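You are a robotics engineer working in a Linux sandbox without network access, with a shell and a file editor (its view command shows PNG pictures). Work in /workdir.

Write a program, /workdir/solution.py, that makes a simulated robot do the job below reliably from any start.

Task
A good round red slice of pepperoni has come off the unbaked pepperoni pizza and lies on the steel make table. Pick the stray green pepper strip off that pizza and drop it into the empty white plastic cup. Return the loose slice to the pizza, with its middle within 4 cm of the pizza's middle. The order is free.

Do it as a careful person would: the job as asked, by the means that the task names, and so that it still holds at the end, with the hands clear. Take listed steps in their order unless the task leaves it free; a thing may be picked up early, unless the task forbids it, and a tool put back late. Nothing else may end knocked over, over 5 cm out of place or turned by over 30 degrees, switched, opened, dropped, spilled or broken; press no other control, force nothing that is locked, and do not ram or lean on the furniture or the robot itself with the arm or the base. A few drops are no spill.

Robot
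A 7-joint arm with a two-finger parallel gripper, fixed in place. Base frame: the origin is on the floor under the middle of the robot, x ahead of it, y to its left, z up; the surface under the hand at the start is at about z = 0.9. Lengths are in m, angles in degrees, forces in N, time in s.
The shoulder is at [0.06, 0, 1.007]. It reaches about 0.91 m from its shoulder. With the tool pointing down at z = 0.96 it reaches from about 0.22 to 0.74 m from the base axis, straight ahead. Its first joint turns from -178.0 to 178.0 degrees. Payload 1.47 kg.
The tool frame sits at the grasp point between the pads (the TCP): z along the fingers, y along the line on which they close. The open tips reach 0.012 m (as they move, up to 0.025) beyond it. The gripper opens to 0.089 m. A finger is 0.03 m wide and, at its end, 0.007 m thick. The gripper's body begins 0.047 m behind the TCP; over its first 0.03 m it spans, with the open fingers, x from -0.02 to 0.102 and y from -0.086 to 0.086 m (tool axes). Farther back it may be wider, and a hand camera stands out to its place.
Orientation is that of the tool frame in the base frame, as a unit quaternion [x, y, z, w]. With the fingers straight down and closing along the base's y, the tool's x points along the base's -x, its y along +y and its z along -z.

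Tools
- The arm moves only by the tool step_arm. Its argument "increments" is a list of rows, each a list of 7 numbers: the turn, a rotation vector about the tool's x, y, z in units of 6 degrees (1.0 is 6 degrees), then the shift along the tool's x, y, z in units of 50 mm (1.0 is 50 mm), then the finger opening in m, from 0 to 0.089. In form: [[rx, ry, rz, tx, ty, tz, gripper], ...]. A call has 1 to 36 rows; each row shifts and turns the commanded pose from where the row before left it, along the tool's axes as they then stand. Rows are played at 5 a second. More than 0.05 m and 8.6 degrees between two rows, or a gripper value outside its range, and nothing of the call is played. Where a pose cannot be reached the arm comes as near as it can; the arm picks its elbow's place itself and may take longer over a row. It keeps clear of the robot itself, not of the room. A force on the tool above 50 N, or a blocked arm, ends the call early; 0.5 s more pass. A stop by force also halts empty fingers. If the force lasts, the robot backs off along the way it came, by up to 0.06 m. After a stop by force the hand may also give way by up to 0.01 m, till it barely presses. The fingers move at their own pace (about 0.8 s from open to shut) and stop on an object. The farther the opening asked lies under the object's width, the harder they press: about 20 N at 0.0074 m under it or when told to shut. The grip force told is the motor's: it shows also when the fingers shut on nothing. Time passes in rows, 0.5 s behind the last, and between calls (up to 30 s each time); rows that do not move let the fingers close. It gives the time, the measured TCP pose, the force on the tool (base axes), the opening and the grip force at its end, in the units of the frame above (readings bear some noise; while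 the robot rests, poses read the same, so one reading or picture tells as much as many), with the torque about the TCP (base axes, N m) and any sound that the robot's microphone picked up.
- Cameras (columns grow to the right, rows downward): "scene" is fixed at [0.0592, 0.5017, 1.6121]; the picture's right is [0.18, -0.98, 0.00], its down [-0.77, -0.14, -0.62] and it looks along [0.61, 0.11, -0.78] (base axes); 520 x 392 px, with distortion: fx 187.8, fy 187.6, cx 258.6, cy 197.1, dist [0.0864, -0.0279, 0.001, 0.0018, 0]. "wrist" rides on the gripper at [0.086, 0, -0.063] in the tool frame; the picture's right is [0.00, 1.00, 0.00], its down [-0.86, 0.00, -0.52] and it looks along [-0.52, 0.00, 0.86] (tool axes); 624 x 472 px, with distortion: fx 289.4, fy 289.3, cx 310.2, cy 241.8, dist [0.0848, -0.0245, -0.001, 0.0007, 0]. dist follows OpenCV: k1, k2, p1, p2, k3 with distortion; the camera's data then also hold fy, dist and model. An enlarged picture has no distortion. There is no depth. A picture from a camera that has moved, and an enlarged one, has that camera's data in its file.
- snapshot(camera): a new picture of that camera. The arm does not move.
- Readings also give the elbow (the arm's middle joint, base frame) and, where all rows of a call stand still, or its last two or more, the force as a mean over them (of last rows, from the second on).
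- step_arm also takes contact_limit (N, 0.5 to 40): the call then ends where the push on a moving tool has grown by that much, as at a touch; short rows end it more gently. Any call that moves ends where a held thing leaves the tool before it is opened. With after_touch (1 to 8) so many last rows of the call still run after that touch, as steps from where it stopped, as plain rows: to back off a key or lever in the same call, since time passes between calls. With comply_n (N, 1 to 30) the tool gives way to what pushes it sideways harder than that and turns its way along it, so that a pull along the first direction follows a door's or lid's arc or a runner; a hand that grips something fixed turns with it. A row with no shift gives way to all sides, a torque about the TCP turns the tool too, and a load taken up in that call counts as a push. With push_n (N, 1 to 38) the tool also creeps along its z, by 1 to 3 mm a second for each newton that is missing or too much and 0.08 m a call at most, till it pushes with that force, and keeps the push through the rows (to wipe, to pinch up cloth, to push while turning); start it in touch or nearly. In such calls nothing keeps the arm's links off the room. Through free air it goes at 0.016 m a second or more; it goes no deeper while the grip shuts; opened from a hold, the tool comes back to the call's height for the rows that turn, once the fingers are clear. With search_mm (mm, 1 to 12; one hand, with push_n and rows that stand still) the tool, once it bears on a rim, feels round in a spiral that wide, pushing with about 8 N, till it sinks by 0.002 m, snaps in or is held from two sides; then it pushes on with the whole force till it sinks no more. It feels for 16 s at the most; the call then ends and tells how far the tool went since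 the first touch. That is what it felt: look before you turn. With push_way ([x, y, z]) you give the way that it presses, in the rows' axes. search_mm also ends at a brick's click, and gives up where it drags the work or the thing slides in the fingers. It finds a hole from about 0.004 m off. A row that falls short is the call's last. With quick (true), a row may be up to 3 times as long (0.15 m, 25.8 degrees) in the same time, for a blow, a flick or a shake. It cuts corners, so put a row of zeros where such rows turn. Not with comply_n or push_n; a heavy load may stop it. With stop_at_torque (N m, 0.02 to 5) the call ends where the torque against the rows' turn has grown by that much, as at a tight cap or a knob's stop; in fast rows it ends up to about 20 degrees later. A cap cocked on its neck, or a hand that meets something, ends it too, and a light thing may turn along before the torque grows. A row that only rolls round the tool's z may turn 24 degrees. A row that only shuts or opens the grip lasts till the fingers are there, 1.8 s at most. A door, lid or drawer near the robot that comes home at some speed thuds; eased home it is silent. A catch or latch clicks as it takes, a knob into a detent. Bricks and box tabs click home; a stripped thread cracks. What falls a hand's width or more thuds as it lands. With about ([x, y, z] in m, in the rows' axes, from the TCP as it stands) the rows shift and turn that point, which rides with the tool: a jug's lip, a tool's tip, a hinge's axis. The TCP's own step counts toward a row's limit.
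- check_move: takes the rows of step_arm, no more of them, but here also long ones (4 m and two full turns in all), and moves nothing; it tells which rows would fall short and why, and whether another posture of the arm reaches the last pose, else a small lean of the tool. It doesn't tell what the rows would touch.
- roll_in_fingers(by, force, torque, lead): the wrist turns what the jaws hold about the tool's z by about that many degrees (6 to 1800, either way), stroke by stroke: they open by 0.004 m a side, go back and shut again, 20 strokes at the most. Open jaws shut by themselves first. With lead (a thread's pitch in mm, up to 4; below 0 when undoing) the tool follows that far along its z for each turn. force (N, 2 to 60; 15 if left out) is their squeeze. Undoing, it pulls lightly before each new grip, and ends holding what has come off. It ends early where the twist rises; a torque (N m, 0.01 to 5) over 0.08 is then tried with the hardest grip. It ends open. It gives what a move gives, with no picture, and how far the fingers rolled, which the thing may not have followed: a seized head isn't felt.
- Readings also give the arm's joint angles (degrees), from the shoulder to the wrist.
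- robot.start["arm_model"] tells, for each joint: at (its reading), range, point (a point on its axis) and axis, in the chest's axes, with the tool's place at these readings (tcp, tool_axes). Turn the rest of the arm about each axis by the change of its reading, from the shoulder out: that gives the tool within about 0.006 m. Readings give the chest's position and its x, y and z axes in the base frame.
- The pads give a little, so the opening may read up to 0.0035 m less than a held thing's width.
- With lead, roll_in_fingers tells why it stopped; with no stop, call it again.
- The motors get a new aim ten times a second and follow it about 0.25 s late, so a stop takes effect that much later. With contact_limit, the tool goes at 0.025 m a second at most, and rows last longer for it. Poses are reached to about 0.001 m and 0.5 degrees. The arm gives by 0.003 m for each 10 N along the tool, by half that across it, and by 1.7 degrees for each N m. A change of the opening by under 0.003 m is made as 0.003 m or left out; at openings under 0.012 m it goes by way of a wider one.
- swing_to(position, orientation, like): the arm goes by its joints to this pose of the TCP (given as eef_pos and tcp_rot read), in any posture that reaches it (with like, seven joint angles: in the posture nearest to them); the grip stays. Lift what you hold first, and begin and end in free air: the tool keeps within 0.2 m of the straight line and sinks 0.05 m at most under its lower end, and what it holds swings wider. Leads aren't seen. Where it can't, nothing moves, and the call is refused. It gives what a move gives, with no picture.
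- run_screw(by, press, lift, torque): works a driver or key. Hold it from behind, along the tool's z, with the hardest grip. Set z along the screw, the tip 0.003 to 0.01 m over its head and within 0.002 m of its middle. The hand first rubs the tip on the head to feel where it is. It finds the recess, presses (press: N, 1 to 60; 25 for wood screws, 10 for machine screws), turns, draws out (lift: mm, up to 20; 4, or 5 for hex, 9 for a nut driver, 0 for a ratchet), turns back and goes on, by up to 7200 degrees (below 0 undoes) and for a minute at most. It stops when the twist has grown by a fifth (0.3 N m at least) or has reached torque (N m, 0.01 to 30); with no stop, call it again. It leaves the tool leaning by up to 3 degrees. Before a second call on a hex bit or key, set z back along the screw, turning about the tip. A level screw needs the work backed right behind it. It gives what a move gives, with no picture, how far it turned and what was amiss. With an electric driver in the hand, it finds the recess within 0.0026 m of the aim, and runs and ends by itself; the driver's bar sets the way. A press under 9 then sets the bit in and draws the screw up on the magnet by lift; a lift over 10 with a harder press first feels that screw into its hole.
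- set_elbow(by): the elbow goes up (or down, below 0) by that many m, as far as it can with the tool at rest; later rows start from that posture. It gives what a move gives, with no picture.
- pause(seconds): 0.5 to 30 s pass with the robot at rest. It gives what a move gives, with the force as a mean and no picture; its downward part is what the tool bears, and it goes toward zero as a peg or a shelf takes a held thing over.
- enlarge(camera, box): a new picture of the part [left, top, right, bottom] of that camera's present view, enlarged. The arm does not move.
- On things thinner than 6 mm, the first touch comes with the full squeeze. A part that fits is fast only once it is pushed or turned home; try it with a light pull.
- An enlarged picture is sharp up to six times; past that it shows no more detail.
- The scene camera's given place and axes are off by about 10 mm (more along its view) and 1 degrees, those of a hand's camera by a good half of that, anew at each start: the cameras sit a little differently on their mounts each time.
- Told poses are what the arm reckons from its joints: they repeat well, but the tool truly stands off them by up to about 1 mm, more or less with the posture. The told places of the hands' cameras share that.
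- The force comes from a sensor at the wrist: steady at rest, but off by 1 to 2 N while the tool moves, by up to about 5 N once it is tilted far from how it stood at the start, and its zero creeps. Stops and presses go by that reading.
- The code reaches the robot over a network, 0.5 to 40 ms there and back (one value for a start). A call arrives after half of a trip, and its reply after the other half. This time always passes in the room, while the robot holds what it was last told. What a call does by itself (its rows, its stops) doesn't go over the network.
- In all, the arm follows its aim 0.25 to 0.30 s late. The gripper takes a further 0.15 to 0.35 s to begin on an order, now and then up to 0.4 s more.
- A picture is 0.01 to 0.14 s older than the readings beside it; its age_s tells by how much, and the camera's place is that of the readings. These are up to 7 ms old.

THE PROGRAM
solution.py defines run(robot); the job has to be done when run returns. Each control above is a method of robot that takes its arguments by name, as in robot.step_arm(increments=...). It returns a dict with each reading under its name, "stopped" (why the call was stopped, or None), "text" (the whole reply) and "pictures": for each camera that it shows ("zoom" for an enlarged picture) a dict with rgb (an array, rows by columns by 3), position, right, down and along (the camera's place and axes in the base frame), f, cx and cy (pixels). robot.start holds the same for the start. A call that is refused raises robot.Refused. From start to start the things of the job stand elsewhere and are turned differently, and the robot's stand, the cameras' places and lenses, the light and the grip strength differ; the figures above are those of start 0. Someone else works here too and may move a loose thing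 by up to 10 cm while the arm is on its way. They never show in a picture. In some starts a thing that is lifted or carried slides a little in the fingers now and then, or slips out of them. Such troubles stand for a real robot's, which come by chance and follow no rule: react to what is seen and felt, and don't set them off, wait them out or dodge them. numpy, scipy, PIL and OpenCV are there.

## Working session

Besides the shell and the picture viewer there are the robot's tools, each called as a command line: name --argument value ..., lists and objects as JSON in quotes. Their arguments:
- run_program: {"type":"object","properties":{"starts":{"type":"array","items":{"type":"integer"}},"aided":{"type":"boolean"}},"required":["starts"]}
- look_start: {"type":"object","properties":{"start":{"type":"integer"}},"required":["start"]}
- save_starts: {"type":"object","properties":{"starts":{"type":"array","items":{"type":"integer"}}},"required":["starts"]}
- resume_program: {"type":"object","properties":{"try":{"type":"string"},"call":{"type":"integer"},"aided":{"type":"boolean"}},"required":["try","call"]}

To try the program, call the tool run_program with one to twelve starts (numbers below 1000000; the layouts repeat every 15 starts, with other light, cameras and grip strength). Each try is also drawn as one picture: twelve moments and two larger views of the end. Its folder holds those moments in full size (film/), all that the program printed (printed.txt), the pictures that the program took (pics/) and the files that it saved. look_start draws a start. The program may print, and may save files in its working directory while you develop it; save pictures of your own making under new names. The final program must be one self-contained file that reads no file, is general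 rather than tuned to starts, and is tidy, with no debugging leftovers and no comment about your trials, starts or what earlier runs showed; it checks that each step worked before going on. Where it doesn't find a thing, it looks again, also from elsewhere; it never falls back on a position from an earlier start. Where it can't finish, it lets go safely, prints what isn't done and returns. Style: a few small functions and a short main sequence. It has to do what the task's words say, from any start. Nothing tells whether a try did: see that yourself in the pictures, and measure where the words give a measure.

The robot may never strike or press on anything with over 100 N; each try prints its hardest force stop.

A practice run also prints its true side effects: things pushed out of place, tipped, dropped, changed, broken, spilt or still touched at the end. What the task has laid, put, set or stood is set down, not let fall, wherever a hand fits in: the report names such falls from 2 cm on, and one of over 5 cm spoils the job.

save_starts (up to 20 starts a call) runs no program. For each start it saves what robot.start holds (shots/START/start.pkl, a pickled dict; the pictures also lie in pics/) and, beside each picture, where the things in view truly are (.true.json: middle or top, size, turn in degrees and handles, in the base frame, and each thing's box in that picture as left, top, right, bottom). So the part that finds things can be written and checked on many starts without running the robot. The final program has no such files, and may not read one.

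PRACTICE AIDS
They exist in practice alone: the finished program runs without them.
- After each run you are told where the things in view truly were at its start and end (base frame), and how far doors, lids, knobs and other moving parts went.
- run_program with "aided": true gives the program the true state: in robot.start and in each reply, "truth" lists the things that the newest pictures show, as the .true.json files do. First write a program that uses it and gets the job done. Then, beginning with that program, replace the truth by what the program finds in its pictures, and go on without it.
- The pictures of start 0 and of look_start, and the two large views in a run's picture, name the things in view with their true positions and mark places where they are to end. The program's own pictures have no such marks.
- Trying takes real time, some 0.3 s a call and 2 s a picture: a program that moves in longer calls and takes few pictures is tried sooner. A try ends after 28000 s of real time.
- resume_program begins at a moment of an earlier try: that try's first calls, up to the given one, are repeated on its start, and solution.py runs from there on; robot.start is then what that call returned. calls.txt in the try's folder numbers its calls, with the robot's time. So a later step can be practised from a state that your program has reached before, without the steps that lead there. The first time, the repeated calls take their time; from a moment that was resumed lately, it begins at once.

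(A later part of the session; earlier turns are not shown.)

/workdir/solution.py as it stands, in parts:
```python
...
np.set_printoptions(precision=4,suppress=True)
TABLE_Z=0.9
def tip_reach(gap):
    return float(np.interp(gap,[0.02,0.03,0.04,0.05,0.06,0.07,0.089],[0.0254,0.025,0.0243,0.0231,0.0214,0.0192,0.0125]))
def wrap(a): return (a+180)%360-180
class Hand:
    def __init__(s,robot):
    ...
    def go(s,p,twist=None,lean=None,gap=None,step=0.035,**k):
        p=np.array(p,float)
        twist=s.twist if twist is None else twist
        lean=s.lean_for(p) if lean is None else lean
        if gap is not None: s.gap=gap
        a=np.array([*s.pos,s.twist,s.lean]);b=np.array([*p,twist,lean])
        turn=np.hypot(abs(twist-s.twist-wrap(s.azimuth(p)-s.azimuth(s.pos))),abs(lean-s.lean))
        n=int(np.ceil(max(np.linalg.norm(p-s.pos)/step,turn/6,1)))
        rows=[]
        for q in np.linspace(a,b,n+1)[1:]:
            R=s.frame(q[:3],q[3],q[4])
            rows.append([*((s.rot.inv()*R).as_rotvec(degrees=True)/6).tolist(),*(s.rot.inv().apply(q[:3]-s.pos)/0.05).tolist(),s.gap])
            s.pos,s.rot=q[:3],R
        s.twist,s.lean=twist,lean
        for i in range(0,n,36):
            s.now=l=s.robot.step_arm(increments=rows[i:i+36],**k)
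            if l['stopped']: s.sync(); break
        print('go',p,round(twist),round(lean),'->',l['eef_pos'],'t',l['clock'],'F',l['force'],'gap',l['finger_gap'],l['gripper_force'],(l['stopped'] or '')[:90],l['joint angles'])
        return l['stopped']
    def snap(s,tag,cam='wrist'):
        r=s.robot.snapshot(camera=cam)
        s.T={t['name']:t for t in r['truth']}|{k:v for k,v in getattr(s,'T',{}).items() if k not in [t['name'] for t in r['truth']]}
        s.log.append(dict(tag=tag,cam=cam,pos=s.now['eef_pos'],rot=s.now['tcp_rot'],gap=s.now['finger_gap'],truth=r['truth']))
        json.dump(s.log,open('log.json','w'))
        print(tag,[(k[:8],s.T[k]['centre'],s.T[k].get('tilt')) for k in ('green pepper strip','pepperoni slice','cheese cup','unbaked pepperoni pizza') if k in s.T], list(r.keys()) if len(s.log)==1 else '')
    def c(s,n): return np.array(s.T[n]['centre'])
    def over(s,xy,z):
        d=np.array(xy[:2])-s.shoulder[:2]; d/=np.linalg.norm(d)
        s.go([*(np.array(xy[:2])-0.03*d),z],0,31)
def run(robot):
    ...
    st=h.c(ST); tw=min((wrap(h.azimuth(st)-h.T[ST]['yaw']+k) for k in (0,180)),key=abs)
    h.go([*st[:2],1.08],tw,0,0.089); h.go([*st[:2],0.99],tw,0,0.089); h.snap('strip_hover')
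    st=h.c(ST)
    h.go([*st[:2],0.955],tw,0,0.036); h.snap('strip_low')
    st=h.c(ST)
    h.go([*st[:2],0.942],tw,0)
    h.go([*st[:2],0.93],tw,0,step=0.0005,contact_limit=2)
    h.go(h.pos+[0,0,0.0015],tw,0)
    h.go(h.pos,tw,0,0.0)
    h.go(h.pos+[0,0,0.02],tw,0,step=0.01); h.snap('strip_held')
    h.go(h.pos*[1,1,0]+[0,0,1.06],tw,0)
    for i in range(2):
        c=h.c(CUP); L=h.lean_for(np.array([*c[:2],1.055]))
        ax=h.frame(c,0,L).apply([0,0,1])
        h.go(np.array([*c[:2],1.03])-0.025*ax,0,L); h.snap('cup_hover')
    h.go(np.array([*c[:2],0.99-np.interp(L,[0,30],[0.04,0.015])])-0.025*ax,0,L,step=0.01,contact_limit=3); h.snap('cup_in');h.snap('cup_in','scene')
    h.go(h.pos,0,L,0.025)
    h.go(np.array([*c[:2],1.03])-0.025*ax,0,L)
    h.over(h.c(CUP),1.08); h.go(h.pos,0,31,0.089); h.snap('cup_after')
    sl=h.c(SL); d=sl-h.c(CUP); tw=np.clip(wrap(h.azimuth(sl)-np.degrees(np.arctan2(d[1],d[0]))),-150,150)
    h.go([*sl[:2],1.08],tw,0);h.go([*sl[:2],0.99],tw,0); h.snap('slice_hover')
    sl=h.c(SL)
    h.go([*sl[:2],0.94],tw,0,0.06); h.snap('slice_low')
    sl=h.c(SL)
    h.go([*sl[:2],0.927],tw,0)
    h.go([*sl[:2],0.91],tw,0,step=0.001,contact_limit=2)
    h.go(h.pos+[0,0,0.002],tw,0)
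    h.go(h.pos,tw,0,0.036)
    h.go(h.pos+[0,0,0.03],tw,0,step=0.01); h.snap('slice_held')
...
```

run_program --starts '[0]' --aided true

```text
start 0: the program ran to its end; ended at 71 s after 52 calls; force stops 0; side effects: none; picture: runs/003_start0/film.png
truly, at the start (base frame, m): green pepper strip middle [0.301, 0.428, 0.916], turned -51.0 degrees; cheese cup middle [0.653, 0.349, 0.945], turned 40.0 degrees; pepperoni slice middle [0.488, 0.194, 0.901], turned 86.0 degrees; unbaked pepperoni pizza middle [0.305, 0.503, 0.909], turned 20.0 degrees; pizza screen middle [0.305, 0.503, 0.902], turned -45.0 degrees
truly, at the end (base frame, m): cheese cup middle [0.653, 0.349, 0.945], turned 40.0 degrees; pepperoni slice middle [0.306, 0.502, 0.916], turned 137.0 degrees; unbaked pepperoni pizza middle [0.305, 0.503, 0.909], turned 20.0 degrees; pizza screen middle [0.305, 0.503, 0.902], turned -45.0 degrees; make table right drawer middle [0.361, 0.361, 0.764], slid to 0.0 (shut 0.0, open 0.343); infrared thermometer middle [0.614, 0.581, 0.916], turned 155.0 degrees; infrared thermometer button middle [0.623, 0.6, 0.935], slid to -0.0 (shut 0.0, open 0.002); sauce spreading ladle middle [0.298, 0.889, 0.915], turned -37.0 degrees
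truly, parts that move: make table right drawer slides from 0 (shut) to 343 (open) mm: 0 at the start, 0 to 0 on the way, 0 at the end; infrared thermometer button slides from 0 (shut) to 2 (open) mm: -0 at the start, -0 to -0 on the way, -0 at the end; takeaway wing box lid turns from 0 (shut) to 150 (open) degrees: -0 at the start, -0 to -0 on the way, -0 at the end; ticket printer lid turns from 0 (shut) to 88 (open) degrees: -0 at the start, -0 to -0 on the way, -0 at the end
 149.7]
go [0.4887 0.1952 0.9233] 150 0 -> [0.4889, 0.1956, 0.925] t 51.2 F [0.0, -0.9, 2.6] gap 0.0377 4.2  [19.3, 2.7, 5.1, 121.1, 0.1, 55.8, 149.8]
go [0.4887 0.1952 0.9533] 150 0 -> [0.4886, 0.195, 0.9535] t 52.6 F [0.1, -0.2, -0.1] gap 0.0377 3.8  [19.2, 0.9, 5.1, 118.2, 0.3, 60.7, 149.6]
slice_held [('green pe', [0.654, 0.365, 0.908], 0), ('pepperon', [0.488, 0.194, 0.93], 0), ('cheese c', [0.653, 0.349, 0.945], 0), ('unbaked ', [0.305, 0.503, 0.909], 0)] 
go [0.4887 0.1952 1.04  ] 150 0 -> [0.4884, 0.1949, 1.0396] t 53.8 F [0.3, 0.1, -0.2] gap 0.0377 3.3  [18.9, -1.8, 5.3, 107.0, 0.5, 74.7, 149.5]
go [0.305 0.503 1.04 ] 150 0 -> [0.3051, 0.5028, 1.0413] t 56.6 F [-0.3, -0.3, 0.3] gap 0.0377 3.3  [42.9, 17.7, 25.8, 84.0, -7.6, 80.0, 154.9]
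go [0.305 0.503 0.96 ] 150 0 -> [0.3054, 0.5033, 0.9606] t 57.8 F [0.0, 0.2, 0.0] gap 0.0371 3.6  [42.7, 19.1, 24.9, 95.4, -8.4, 67.4, 155.5]
slice_over [('green pe', [0.654, 0.365, 0.908], 0), ('pepperon', [0.306, 0.502, 0.937], 0), ('cheese c', [0.653, 0.349, 0.945], 0), ('unbaked ', [0.305, 0.503, 0.909], 0)] 
go [0.305 0.503 0.942] 150 0 -> [0.3049, 0.503, 0.9427] t 58.8 F [0.0, 0.0, -0.1] gap 0.0371 3.0  [42.7, 19.6, 24.6, 97.7, -8.8, 64.4, 155.8]
go [0.305 0.503 0.93 ] 150 0 -> [0.3052, 0.5029, 0.9398] t 60.9 F [0.1, 0.1, 0.4] gap 0.0371 3.9 stopped in row 8: the force on the tool changed by as much as was asked; the commanded pos [42.7, 19.7, 24.6, 98.0, -8.8, 64.0, 155.9]
go [0.3052 0.5029 0.9408] 150 0 -> [0.3048, 0.5032, 0.941] t 61.7 F [0.0, -0.1, 0.0] gap 0.0371 3.4  [43.0, 20.0, 24.5, 97.4, -9.2, 64.8, 156.1]
go [0.3052 0.5029 0.9408] 150 0 -> [0.305, 0.5032, 0.9409] t 62.9 F [0.0, 0.1, 0.1] gap 0.06 0.0  [43.0, 20.0, 24.5, 97.4, -9.2, 64.8, 156.1]
go [0.3052 0.5029 1.0008] 150 0 -> [0.3047, 0.5034, 1.0008] t 64.1 F [0.1, 0.2, -0.3] gap 0.06 0.1  [43.4, 18.0, 24.8, 90.2, -7.9, 73.7, 155.2]
placed [('green pe', [0.654, 0.365, 0.908], 0), ('pepperon', [0.306, 0.502, 0.916], 0), ('cheese c', [0.653, 0.349, 0.945], 0), ('unbaked ', [0.305, 0.503, 0.909], 0)] 
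go [0.3052 0.5029 1.0008] 150 0 -> [0.3048, 0.5034, 1.0011] t 65.5 F [0.1, 0.1, 0.0] gap 0.0887 0.0  [43.4, 18.0, 24.8, 90.1, -7.9, 73.7, 155.2]
go [0.2919 0.476  1.1   ] 0 31 -> [0.2919, 0.4765, 1.1004] t 71.3 F [0.3, 0.3, 0.0] gap 0.0887 0.1  [39.5, -13.5, 22.5, 120.2, 8.7, 41.7, -6.1]
end [('green pe', [0.654, 0.365, 0.908], 0), ('pepperon', [0.306, 0.502, 0.916], 0), ('cheese c', [0.653, 0.349, 0.945], 0), ('unbaked ', [0.305, 0.503, 0.909], 0)]
```

```bash
cd /workdir; ls runs/003_start0 runs/003_start0/pics | tr '\n' ' '; grep "^go" runs/003_start0/printed.txt | sed 's/stopped in row/STOP/; s/: the force.*pos//' | cut -c1-190 | head -27
cat > sheet.py <<'E'
import sys,glob,cv2,numpy as np
def sheet(files,out,n=4,w=468):
    ims=[]
    for f in files:
        a=cv2.imread(f) if isinstance(f,str) else f
        a=cv2.resize(a,(w,int(w*472/624)),interpolation=cv2.INTER_AREA)
        if isinstance(f,str): cv2.putText(a,f.split('/')[1][:14]+' '+f.split('/')[-1][:5],(3,14),0,0.5,(0,255,255),1)
        ims.append(a)
    while len(ims)%n: ims.append(np.zeros_like(ims[0]))
    cv2.imwrite(out,np.vstack([np.hstack(ims[i:i+n]) for i in range(0,len(ims),n)]))
if __name__=='__main__':
    sheet(sys.argv[1:],'sheet.png',w=400)
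E
python3 sheet.py $(ls runs/003_start0/pics/*.png | tail -n +3)
```

```text
runs/003_start0: calls.txt film film.png log.json pics printed.txt solution.py  runs/003_start0/pics: 000_scene.json 000_scene.png 000_wrist.json 000_wrist.png 002_wrist.json 002_wrist.png 005_wrist.json 005_wrist.png 009_wrist.json 009_wrist.png 011_wrist.json 011_wrist.png 018_wrist.json 018_wrist.png 022_wrist.json 022_wrist.png 024_wrist.json 024_wrist.png 026_wrist.json 026_wrist.png 027_scene.json 027_scene.png 033_wrist.json 033_wrist.png 037_wrist.json 037_wrist.png 039_wrist.json 039_wrist.png 046_wrist.json 046_wrist.png 051_wrist.json 051_wrist.png 058_wrist.json 058_wrist.png 062_wrist.json 062_wrist.png go [0.2919 0.476  1.1   ] 0 31 -> [0.2926, 0.4762, 1.1002] t 4.8 F [0.1, -0.1, 0.3] gap 0.0887 0.1  [32.9, -14.4, 28.3, 120.4, 11.4, 41.5, -7.9]
go [0.6271 0.3338 1.1   ] 0 31 -> [0.6282, 0.3327, 1.1004] t 7.7 F [0.3, 0.5, -0.7] gap 0.0887 0.2  [16.9, 13.0, 15.2, 91.6, -5.2, 44.8, 3.2]
go [0.301 0.428 1.08 ] -68 0 -> [0.3017, 0.4283, 1.0798] t 12.0 F [0.5, -0.1, 0.6] gap 0.0887 0.1  [28.8, 3.1, 32.8, 95.4, -1.7, 82.0, -66.9]
go [0.301 0.428 0.99 ] -68 0 -> [0.3013, 0.4281, 0.9897] t 13.2 F [0.0, 0.2, 0.1] gap 0.0887 0.0  [28.8, 4.1, 32.7, 109.1, -2.3, 67.6, -66.4]
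go [0.301 0.428 0.955] -68 0 -> [0.3016, 0.4283, 0.9552] t 14.9 F [0.0, 0.3, 0.0] gap 0.036 0.1  [29.1, 5.7, 32.7, 113.2, -3.8, 62.1, -65.3]
go [0.301 0.428 0.942] -68 0 -> [0.3021, 0.4279, 0.9422] t 15.8 F [0.3, 0.4, 0.1] gap 0.036 0.1  [29.2, 6.5, 32.6, 114.5, -4.3, 60.1, -65.0]
go [0.301 0.428 0.93 ] -68 0 -> [0.3022, 0.4279, 0.939] t 18.4 F [0.2, 0.1, 1.1] gap 0.0365 0.2 STOP 11: the force on the tool changed by as much as was asked; the commanded po [29.2, 6.7, 3
go [0.3022 0.4279 0.9405] -68 0 -> [0.3024, 0.4276, 0.9403] t 19.2 F [0.1, 0.1, 0.2] gap 0.036 0.1  [28.8, 6.6, 32.6, 114.9, -3.6, 59.5, -66.1]
go [0.3022 0.4279 0.9405] -68 0 -> [0.3024, 0.4277, 0.9404] t 20.6 F [0.2, 0.1, 0.7] gap 0.0159 20.3  [28.8, 6.5, 32.6, 114.9, -3.6, 59.5, -66.2]
go [0.3022 0.4279 0.9605] -68 0 -> [0.3018, 0.4278, 0.9604] t 21.8 F [0.0, 0.2, 0.1] gap 0.0159 20.5  [28.7, 5.3, 32.7, 112.8, -2.7, 62.7, -66.7]
go [0.3022 0.4279 1.06  ] -68 0 -> [0.3024, 0.4281, 1.0602] t 23.2 F [0.0, 0.2, 0.1] gap 0.0159 20.1  [28.4, 2.7, 32.7, 98.9, -1.1, 78.7, -67.9]
go [0.6478 0.3459 1.0543] 0 14 -> [0.6483, 0.3474, 1.0537] t 27.2 F [0.2, 0.3, 0.5] gap 0.0159 19.9  [22.9, 32.9, 12.3, 62.4, -7.2, 71.2, 3.1]
go [0.6478 0.3459 1.0543] 0 14 -> [0.6484, 0.3469, 1.0535] t 28.0 F [0.1, 0.1, 0.1] gap 0.0159 19.9  [22.7, 32.6, 12.3, 62.8, -7.1, 70.9, 3.1]
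go [0.6478 0.3459 0.9859] 0 14 -> [0.6474, 0.3476, 0.9844] t 31.4 F [0.1, 0.1, 0.3] gap 0.0159 19.9  [21.9, 32.0, 12.1, 75.2, -7.3, 59.2, 3.7]
go [0.6478 0.3459 0.9859] 0 14 -> [0.6475, 0.3477, 0.9844] t 32.7 F [0.3, 0.2, 0.1] gap 0.0249 0.0  [21.9, 32.4, 12.2, 74.4, -7.1, 60.1, 3.5]
go [0.6478 0.3459 1.0543] 0 14 -> [0.6479, 0.3473, 1.053] t 33.7 F [0.4, 0.5, -0.2] gap 0.0249 0.1  [23.1, 33.0, 12.1, 62.3, -7.3, 71.5, 3.1]
go [0.6271 0.3338 1.08  ] 0 31 -> [0.6268, 0.3351, 1.078] t 34.9 F [0.0, 0.2, 0.3] gap 0.0249 0.1  [18.8, 13.3, 13.2, 94.5, -4.5, 41.7, 2.6]
go [0.6271 0.3338 1.08  ] 0 31 -> [0.6273, 0.3351, 1.0794] t 36.6 F [0.3, -0.1, 0.0] gap 0.0887 0.1  [18.8, 13.4, 13.2, 94.3, -4.5, 41.9, 2.6]
go [0.488 0.194 1.08 ] 150 0 -> [0.4894, 0.1946, 1.0785] t 42.7 F [-0.2, 0.1, -0.1] gap 0.0887 0.1  [19.6, -1.3, 4.7, 100.0, 0.1, 81.5, 149.8]
go [0.488 0.194 0.99 ] 150 0 -> [0.4893, 0.1952, 0.9893] t 43.9 F [0.2, 0.4, 0.4] gap 0.0887 0.0  [19.4, -0.2, 5.0, 113.4, 0.1, 67.1, 149.8]
go [0.488 0.194 0.94 ] 150 0 -> [0.4888, 0.1951, 0.9387] t 45.5 F [0.0, 0.1, 0.0] gap 0.06 0.1  [19.4, 2.2, 5.1, 119.2, -0.2, 59.0, 150.0]
go [0.488 0.194 0.927] 150 0 -> [0.4882, 0.1949, 0.9257] t 46.3 F [-0.1, 0.0, 0.0] gap 0.06 0.0  [19.4, 2.9, 5.1, 120.5, -0.3, 56.9, 150.1]
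go [0.488 0.194 0.91 ] 150 0 -> [0.4887, 0.1952, 0.9213] t 48.4 F [-0.1, 0.3, 0.7] gap 0.06 0.1 STOP 8 [19.4, 3.3, 5.1, 120.8, -0.3, 56.2, 150.1]
go [0.4887 0.1952 0.9233] 150 0 -> [0.489, 0.1949, 0.9237] t 49.2 F [0.0, 0.2, -0.3] gap 0.06 0.1  [19.3, 2.7, 5.1, 121.3, 0.2, 55.7, 149.7]
go [0.4887 0.1952 0.9233] 150 0 -> [0.4889, 0.1956, 0.925] t 51.2 F [0.0, -0.9, 2.6] gap 0.0377 4.2  [19.3, 2.7, 5.1, 121.1, 0.1, 55.8, 149.8]
go [0.4887 0.1952 0.9533] 150 0 -> [0.4886, 0.195, 0.9535] t 52.6 F [0.1, -0.2, -0.1] gap 0.0377 3.8  [19.2, 0.9, 5.1, 118.2, 0.3, 60.7, 149.6]
go [0.4887 0.1952 1.04  ] 150 0 -> [0.4884, 0.1949, 1.0396] t 53.8 F [0.3, 0.1, -0.2] gap 0.0377 3.3  [18.9, -1.8, 5.3, 107.0, 0.5, 74.7, 149.5]
```

View /workdir/sheet.png

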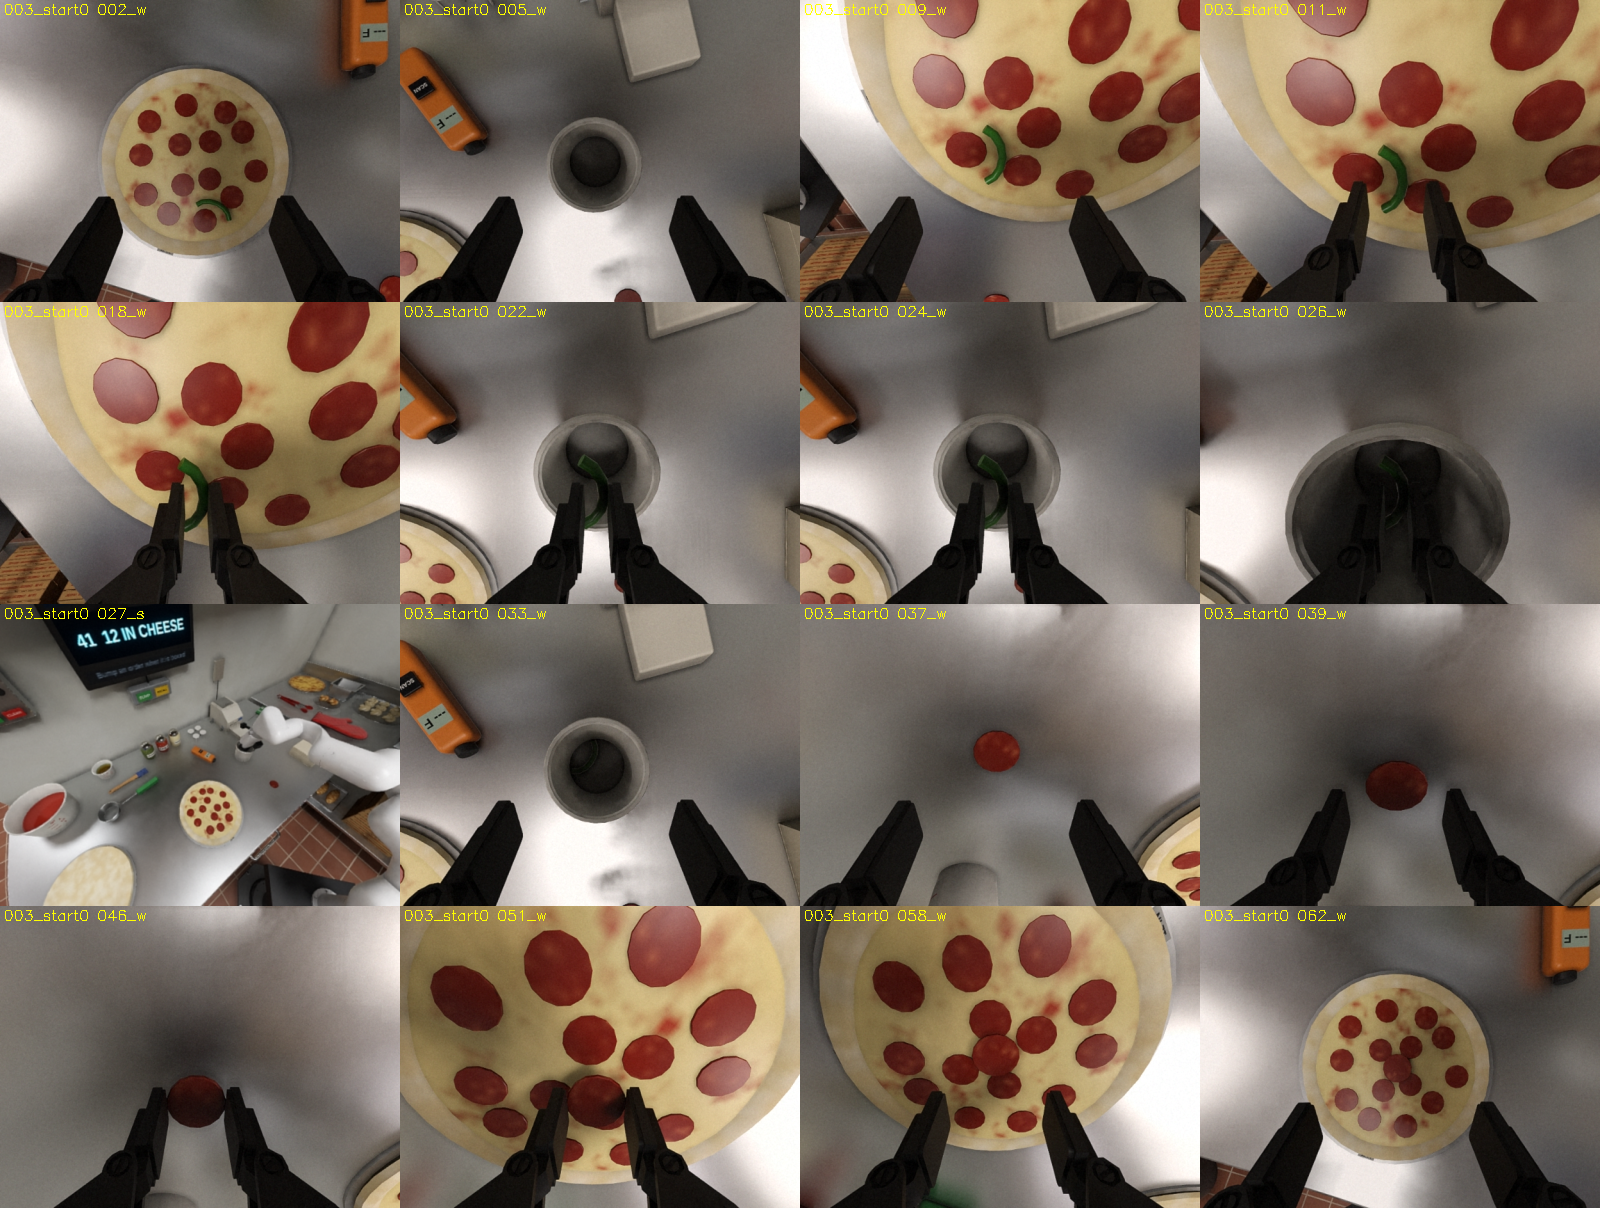

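```bash
cd /workdir; python3 - <<'E'
s=open('solution.py').read()
s=s.replace("TABLE_Z=0.9\n","TABLE_Z=0.9\ndef print(*a):\n    open('trace.txt','a').write(' '.join(str(x) for x in a)+'\\n')\n")
s=s.replace("h.go(h.pos,tw,0,0.0)\n","h.go(h.pos,tw,0,0.013)\n")
s=s.replace("h.snap('cup_after')\n","h.snap('cup_after')\n    h.over(h.c(CUP),1.17); h.snap('cup_after_high')\n")
s=s.replace("    for i in range(2):\n        c=h.c(CUP)","    for i in range(1):\n        c=h.c(CUP)")
s=s.replace("h.snap('cup_hover')\n","h.snap('cup_hover')\n    c=h.c(CUP); h.go(np.array([*c[:2],1.03])-0.025*ax,0,L)\n")
s=s.replace(";h.snap('cup_in','scene')","")
s=s.replace("s.now['finger_gap'],truth","s.now['finger_gap'],clock=s.now['clock'],truth")
s=s.replace("        return l['stopped']\n","        print('    T',[(t['name'][:8],t['centre']) for t in l['truth'] if t['name'] in ('green pepper strip','pepperoni slice','cheese cup','unbaked pepperoni pizza')])\n        return l['stopped']\n")
open('solution.py','w').write(s)
E
```

```text
(no output)
```

run_program --starts '[1,2,3,4,6,7,10,11,13,16]' --aided true

```text
start 1: the program ran to its end; ended at 70 s after 52 calls; force stops 0; side effects: none; picture: runs/004_start1/film.png
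truly, at the start (base frame, m): green pepper strip middle [0.355, 0.387, 0.916], turned -51.0 degrees; cheese cup middle [0.686, 0.263, 0.945], turned 14.0 degrees; pepperoni slice middle [0.568, 0.316, 0.901], turned 143.0 degrees; unbaked pepperoni pizza middle [0.358, 0.462, 0.909], turned 20.0 degrees; pizza screen middle [0.358, 0.462, 0.902], turned -45.0 degrees
truly, at the end (base frame, m): cheese cup middle [0.686, 0.263, 0.945], turned 14.0 degrees; pepperoni slice middle [0.569, 0.316, 0.901], turned 141.0 degrees; unbaked pepperoni pizza middle [0.358, 0.462, 0.909], turned 20.0 degrees; pizza screen middle [0.358, 0.462, 0.902], turned -45.0 degrees; infrared thermometer middle [0.668, 0.54, 0.916], turned 155.0 degrees; sauce spreading ladle middle [0.351, 0.848, 0.915], turned -37.0 degrees
truly, parts that move: make table right drawer slides from 0 (shut) to 343 (open) mm: 0 at the start, 0 to 0 on the way, 0 at the end; infrared thermometer button slides from 0 (shut) to 2 (open) mm: -0 at the start, -0 to -0 on the way, -0 at the end; takeaway wing box lid turns from 0 (shut) to 150 (open) degrees: -0 at the start, -0 to -0 on the way, -0 at the end

start 2: the program ran to its end; ended at 70 s after 52 calls; force stops 0; side effects: none; picture: runs/004_start2/film.png
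truly, at the start (base frame, m): green pepper strip middle [0.324, 0.348, 0.916], turned -51.0 degrees; cheese cup middle [0.622, 0.27, 0.945], turned 151.0 degrees; pepperoni slice middle [0.571, 0.142, 0.901], turned 23.0 degrees; unbaked pepperoni pizza middle [0.327, 0.422, 0.909], turned 20.0 degrees
truly, at the end (base frame, m): cheese cup middle [0.622, 0.27, 0.945], turned 151.0 degrees; pepperoni slice middle [0.327, 0.424, 0.916], turned 65.0 degrees; unbaked pepperoni pizza middle [0.327, 0.422, 0.909], turned 20.0 degrees; pizza screen middle [0.327, 0.422, 0.902], turned -45.0 degrees; infrared thermometer middle [0.636, 0.5, 0.916], turned 155.0 degrees; infrared thermometer button middle [0.645, 0.519, 0.935], slid to -0.0 (shut 0.0, open 0.002); sauce spreading ladle middle [0.32, 0.809, 0.915], turned -37.0 degrees
truly, parts that move: make table right drawer slides from 0 (shut) to 343 (open) mm: 0 at the start, 0 to 0 on the way, 0 at the end; infrared thermometer button slides from 0 (shut) to 2 (open) mm: -0 at the start, -0 to -0 on the way, -0 at the end; takeaway wing box lid turns from 0 (shut) to 150 (open) degrees: -0 at the start, -0 to -0 on the way, -0 at the end; ticket print button slides from 0 (shut) to 2 (open) mm: -0 at the start, -0 to -0 on the way, -0 at the end; ticket printer lid turns from 0 (shut) to 88 (open) degrees: -0 at the start, -0 to -0 on the way, -0 at the end

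start 3: the program ran to its end; ended at 68 s after 52 calls; force stops 0; side effects: none; picture: runs/004_start3/film.png
truly, at the start (base frame, m): green pepper strip middle [0.175, 0.497, 0.916], turned -51.0 degrees; cheese cup middle [0.576, 0.483, 0.945], turned -178.0 degrees; pepperoni slice middle [0.399, 0.405, 0.901], turned -38.0 degrees; unbaked pepperoni pizza middle [0.178, 0.571, 0.909], turned 20.0 degrees
truly, at the end (base frame, m): cheese cup middle [0.576, 0.483, 0.945], turned -178.0 degrees; pepperoni slice middle [0.177, 0.57, 0.916], turned -9.0 degrees; unbaked pepperoni pizza middle [0.178, 0.571, 0.909], turned 20.0 degrees; pizza screen middle [0.178, 0.571, 0.902], turned -45.0 degrees; infrared thermometer middle [0.487, 0.649, 0.916], turned 155.0 degrees; infrared thermometer button middle [0.496, 0.668, 0.935], slid to -0.0 (shut 0.0, open 0.002); make table right drawer middle [0.326, 0.397, 0.764], slid to 0.0 (shut 0.0, open 0.343); sauce spreading ladle middle [0.171, 0.958, 0.915], turned -37.0 degrees
truly, parts that move: infrared thermometer button slides from 0 (shut) to 2 (open) mm: -0 at the start, -0 to -0 on the way, -0 at the end; make table right drawer slides from 0 (shut) to 343 (open) mm: 0 at the start, 0 to 0 on the way, 0 at the end; ticket print button slides from 0 (shut) to 2 (open) mm: -0 at the start, -0 to -0 on the way, -0 at the end; ticket printer lid turns from 0 (shut) to 88 (open) degrees: -0 at the start, -0 to -0 on the way, -0 at the end; make table left drawer slides from 0 (shut) to 343 (open) mm: 0 at the start, 0 to 0 on the way, 0 at the end

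start 4: the program ran to its end; ended at 71 s after 52 calls; force stops 0; side effects: none; picture: runs/004_start4/film.png
truly, at the start (base frame, m): green pepper strip middle [0.263, 0.461, 0.916], turned -51.0 degrees; cheese cup middle [0.551, 0.292, 0.945], turned 12.0 degrees; pepperoni slice middle [0.524, 0.145, 0.901], turned 23.0 degrees; unbaked pepperoni pizza middle [0.266, 0.535, 0.909], turned 20.0 degrees; pizza screen middle [0.266, 0.535, 0.902], turned -45.0 degrees; make table right drawer middle [0.326, 0.397, 0.764], slid to 0.0 (shut 0.0, open 0.343); infrared thermometer middle [0.576, 0.613, 0.916], turned 155.0 degrees; infrared thermometer button middle [0.585, 0.632, 0.935], slid to -0.0 (shut 0.0, open 0.002)
truly, at the end (base frame, m): green pepper strip middle [0.462, 0.345, 0.904], turned 161.0 degrees; cheese cup middle [0.551, 0.292, 0.945], turned 12.0 degrees; pepperoni slice middle [0.524, 0.145, 0.901], turned 25.0 degrees; unbaked pepperoni pizza middle [0.266, 0.535, 0.909], turned 20.0 degrees; pizza screen middle [0.266, 0.535, 0.902], turned -45.0 degrees; infrared thermometer middle [0.576, 0.613, 0.916], turned 155.0 degrees; infrared thermometer button middle [0.585, 0.632, 0.935], slid to -0.0 (shut 0.0, open 0.002)
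truly, parts that move: make table right drawer slides from 0 (shut) to 343 (open) mm: 0 at the start, 0 to 0 on the way, 0 at the end; infrared thermometer button slides from 0 (shut) to 2 (open) mm: -0 at the start, -0 to -0 on the way, -0 at the end; takeaway wing box lid turns from 0 (shut) to 150 (open) degrees: -0 at the start, -0 to -0 on the way, -0 at the end; ticket print button slides from 0 (shut) to 2 (open) mm: -0 at the start, -0 to -0 on the way, -0 at the end

start 6: the program ran to its end; ended at 72 s after 52 calls; force stops 0; side effects: none; picture: runs/004_start6/film.png
truly, at the start (base frame, m): green pepper strip middle [0.204, 0.402, 0.916], turned -51.0 degrees; cheese cup middle [0.696, 0.294, 0.945], turned 83.0 degrees; pepperoni slice middle [0.53, 0.182, 0.901], turned 17.0 degrees; unbaked pepperoni pizza middle [0.208, 0.477, 0.909], turned 20.0 degrees
truly, at the end (base frame, m): cheese cup middle [0.696, 0.294, 0.945], turned 83.0 degrees; pepperoni slice middle [0.206, 0.475, 0.916], turned 67.0 degrees; unbaked pepperoni pizza middle [0.207, 0.476, 0.909], turned 20.0 degrees; pizza screen middle [0.208, 0.477, 0.902], turned -45.0 degrees; make table right drawer middle [0.326, 0.397, 0.764], slid to 0.0 (shut 0.0, open 0.343); infrared thermometer middle [0.517, 0.555, 0.916], turned 155.0 degrees; infrared thermometer button middle [0.526, 0.574, 0.935], slid to -0.0 (shut 0.0, open 0.002); sauce spreading ladle middle [0.201, 0.863, 0.915], turned -37.0 degrees
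truly, parts that move: make table right drawer slides from 0 (shut) to 343 (open) mm: 0 at the start, 0 to 0 on the way, 0 at the end; infrared thermometer button slides from 0 (shut) to 2 (open) mm: -0 at the start, -0 to -0 on the way, -0 at the end; ticket print button slides from 0 (shut) to 2 (open) mm: -0 at the start, -0 to -0 on the way, -0 at the end; takeaway wing box lid turns from 0 (shut) to 150 (open) degrees: -0 at the start, -0 to -0 on the way, -0 at the end; ticket printer lid turns from 0 (shut) to 88 (open) degrees: -0 at the start, -0 to -0 on the way, -0 at the end; make table left drawer slides from 0 (shut) to 343 (open) mm: 0 at the start, 0 to 0 on the way, 0 at the end

start 7: the program ran to its end; ended at 65 s after 52 calls; force stops 0; side effects: pepperoni was dropped, not set down; picture: runs/004_start7/film.png
truly, at the start (base frame, m): green pepper strip middle [0.321, 0.421, 0.916], turned -51.0 degrees; cheese cup middle [0.51, 0.147, 0.945], turned -138.0 degrees; pepperoni slice middle [0.582, 0.271, 0.901], turned 12.0 degrees; unbaked pepperoni pizza middle [0.324, 0.496, 0.909], turned 20.0 degrees
truly, at the end (base frame, m): cheese cup middle [0.51, 0.147, 0.945], turned -138.0 degrees; pepperoni slice middle [0.598, 0.247, 0.901], turned 90.0 degrees; unbaked pepperoni pizza middle [0.324, 0.496, 0.909], turned 20.0 degrees; pizza screen middle [0.324, 0.496, 0.902], turned -45.0 degrees; infrared thermometer middle [0.634, 0.574, 0.916], turned 155.0 degrees
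truly, parts that move: make table right drawer slides from 0 (shut) to 343 (open) mm: 0 at the start, 0 to 0 on the way, 0 at the end; infrared thermometer button slides from 0 (shut) to 2 (open) mm: -0 at the start, -0 to -0 on the way, -0 at the end; takeaway wing box lid turns from 0 (shut) to 150 (open) degrees: -0 at the start, -0 to -0 on the way, -0 at the end

start 10: the program ran to its end; ended at 78 s after 53 calls; force stops 0; side effects: none; picture: runs/004_start10/film.png
truly, at the start (base frame, m): green pepper strip middle [0.323, 0.419, 0.916], turned -51.0 degrees; cheese cup middle [0.746, 0.303, 0.945], turned 8.0 degrees; pepperoni slice middle [0.571, 0.182, 0.901], turned 106.0 degrees; unbaked pepperoni pizza middle [0.327, 0.494, 0.909], turned 20.0 degrees
truly, at the end (base frame, m): cheese cup middle [0.746, 0.303, 0.945], turned 7.0 degrees; pepperoni slice middle [0.326, 0.493, 0.916], turned 147.0 degrees; unbaked pepperoni pizza middle [0.327, 0.494, 0.909], turned 20.0 degrees; pizza screen middle [0.327, 0.494, 0.902], turned -45.0 degrees; make table right drawer middle [0.326, 0.467, 0.764], slid to 0.0 (shut 0.0, open 0.343); infrared thermometer middle [0.636, 0.571, 0.916], turned 155.0 degrees; infrared thermometer button middle [0.645, 0.59, 0.935], slid to -0.0 (shut 0.0, open 0.002)
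truly, parts that move: make table right drawer slides from 0 (shut) to 343 (open) mm: 0 at the start, 0 to 0 on the way, 0 at the end; infrared thermometer button slides from 0 (shut) to 2 (open) mm: -0 at the start, -0 to -0 on the way, -0 at the end; takeaway wing box lid turns from 0 (shut) to 150 (open) degrees: -0 at the start, -0 to -0 on the way, -0 at the end; ticket print button slides from 0 (shut) to 2 (open) mm: -0 at the start, -0 to -0 on the way, -0 at the end

start 11: the program ran to its end; ended at 66 s after 52 calls; force stops 0; side effects: none; picture: runs/004_start11/film.png
truly, at the start (base frame, m): green pepper strip middle [0.167, 0.365, 0.916], turned -51.0 degrees; cheese cup middle [0.396, 0.273, 0.945], turned -152.0 degrees; pepperoni slice middle [0.525, 0.165, 0.901], turned -160.0 degrees; unbaked pepperoni pizza middle [0.17, 0.439, 0.909], turned 20.0 degrees; takeaway wing box lid middle [0.65, -0.015, 0.958], turned to -0.0 degrees (shut 0.0, open 150.0); takeaway wing box middle [0.651, -0.014, 0.92], turned -45.0 degrees
truly, at the end (base frame, m): cheese cup middle [0.396, 0.273, 0.945], turned -152.0 degrees; pepperoni slice middle [0.169, 0.44, 0.916], turned -113.0 degrees; unbaked pepperoni pizza middle [0.17, 0.439, 0.909], turned 20.0 degrees; pizza screen middle [0.17, 0.439, 0.902], turned -45.0 degrees; infrared thermometer middle [0.48, 0.517, 0.916], turned 155.0 degrees; infrared thermometer button middle [0.489, 0.536, 0.935], slid to -0.0 (shut 0.0, open 0.002); sauce spreading ladle middle [0.164, 0.825, 0.915], turned -37.0 degrees
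truly, parts that move: takeaway wing box lid turns from 0 (shut) to 150 (open) degrees: -0 at the start, -0 to -0 on the way, -0 at the end; make table right drawer slides from 0 (shut) to 343 (open) mm: 0 at the start, 0 to 0 on the way, 0 at the end; infrared thermometer button slides from 0 (shut) to 2 (open) mm: -0 at the start, -0 to -0 on the way, -0 at the end; make table left drawer slides from 0 (shut) to 343 (open) mm: 0 at the start, 0 to 0 on the way, 0 at the end

start 13: the program ran to its end; ended at 68 s after 52 calls; force stops 0; side effects: none; picture: runs/004_start13/film.png
truly, at the start (base frame, m): green pepper strip middle [0.157, 0.515, 0.916], turned -51.0 degrees; cheese cup middle [0.496, 0.482, 0.945], turned 25.0 degrees; pepperoni slice middle [0.323, 0.247, 0.901], turned -28.0 degrees; unbaked pepperoni pizza middle [0.16, 0.589, 0.909], turned 20.0 degrees
truly, at the end (base frame, m): green pepper strip middle [0.494, 0.491, 0.908], turned -134.0 degrees; cheese cup middle [0.496, 0.482, 0.945], turned 25.0 degrees; pepperoni slice middle [0.159, 0.587, 0.916], turned 7.0 degrees; unbaked pepperoni pizza middle [0.16, 0.589, 0.909], turned 20.0 degrees; pizza screen middle [0.16, 0.589, 0.902], turned -45.0 degrees; infrared thermometer middle [0.47, 0.667, 0.916], turned 155.0 degrees; infrared thermometer button middle [0.478, 0.686, 0.935], slid to -0.0 (shut 0.0, open 0.002); sauce spreading ladle middle [0.153, 0.975, 0.915], turned -37.0 degrees
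truly, parts that move: make table right drawer slides from 0 (shut) to 343 (open) mm: 0 at the start, 0 to 0 on the way, 0 at the end; infrared thermometer button slides from 0 (shut) to 2 (open) mm: -0 at the start, -0 to -0 on the way, -0 at the end; ticket print button slides from 0 (shut) to 2 (open) mm: -0 at the start, -0 to -0 on the way, -0 at the end; takeaway wing box lid turns from 0 (shut) to 150 (open) degrees: -0 at the start, -0 to -0 on the way, -0 at the end

start 16: the program ran to its end; ended at 70 s after 52 calls; force stops 0; side effects: none; picture: runs/004_start16/film.png
truly, at the start (base frame, m): green pepper strip middle [0.355, 0.387, 0.916], turned -51.0 degrees; cheese cup middle [0.686, 0.263, 0.945], turned 14.0 degrees; pepperoni slice middle [0.568, 0.316, 0.901], turned 143.0 degrees; unbaked pepperoni pizza middle [0.358, 0.462, 0.909], turned 20.0 degrees; takeaway wing box lid middle [0.72, 0.056, 0.958], turned to -0.0 degrees (shut 0.0, open 150.0); takeaway wing box middle [0.721, 0.057, 0.92], turned -45.0 degrees
truly, at the end (base frame, m): cheese cup middle [0.686, 0.263, 0.945], turned 14.0 degrees; pepperoni slice middle [0.357, 0.461, 0.916], turned 167.0 degrees; unbaked pepperoni pizza middle [0.358, 0.462, 0.909], turned 20.0 degrees; pizza screen middle [0.358, 0.462, 0.902], turned -45.0 degrees; make table right drawer middle [0.361, 0.432, 0.764], slid to 0.0 (shut 0.0, open 0.343); infrared thermometer middle [0.668, 0.54, 0.916], turned 155.0 degrees; infrared thermometer button middle [0.676, 0.559, 0.935], slid to -0.0 (shut 0.0, open 0.002); sauce spreading ladle middle [0.351, 0.848, 0.915], turned -37.0 degrees
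truly, parts that move: takeaway wing box lid turns from 0 (shut) to 150 (open) degrees: -0 at the start, -0 to -0 on the way, -0 at the end; make table right drawer slides from 0 (shut) to 343 (open) mm: 0 at the start, 0 to 0 on the way, 0 at the end; infrared thermometer button slides from 0 (shut) to 2 (open) mm: -0 at the start, -0 to -0 on the way, -0 at the end; ticket printer lid turns from 0 (shut) to 88 (open) degrees: -0 at the start, -0 to -0 on the way, -0 at the end
```

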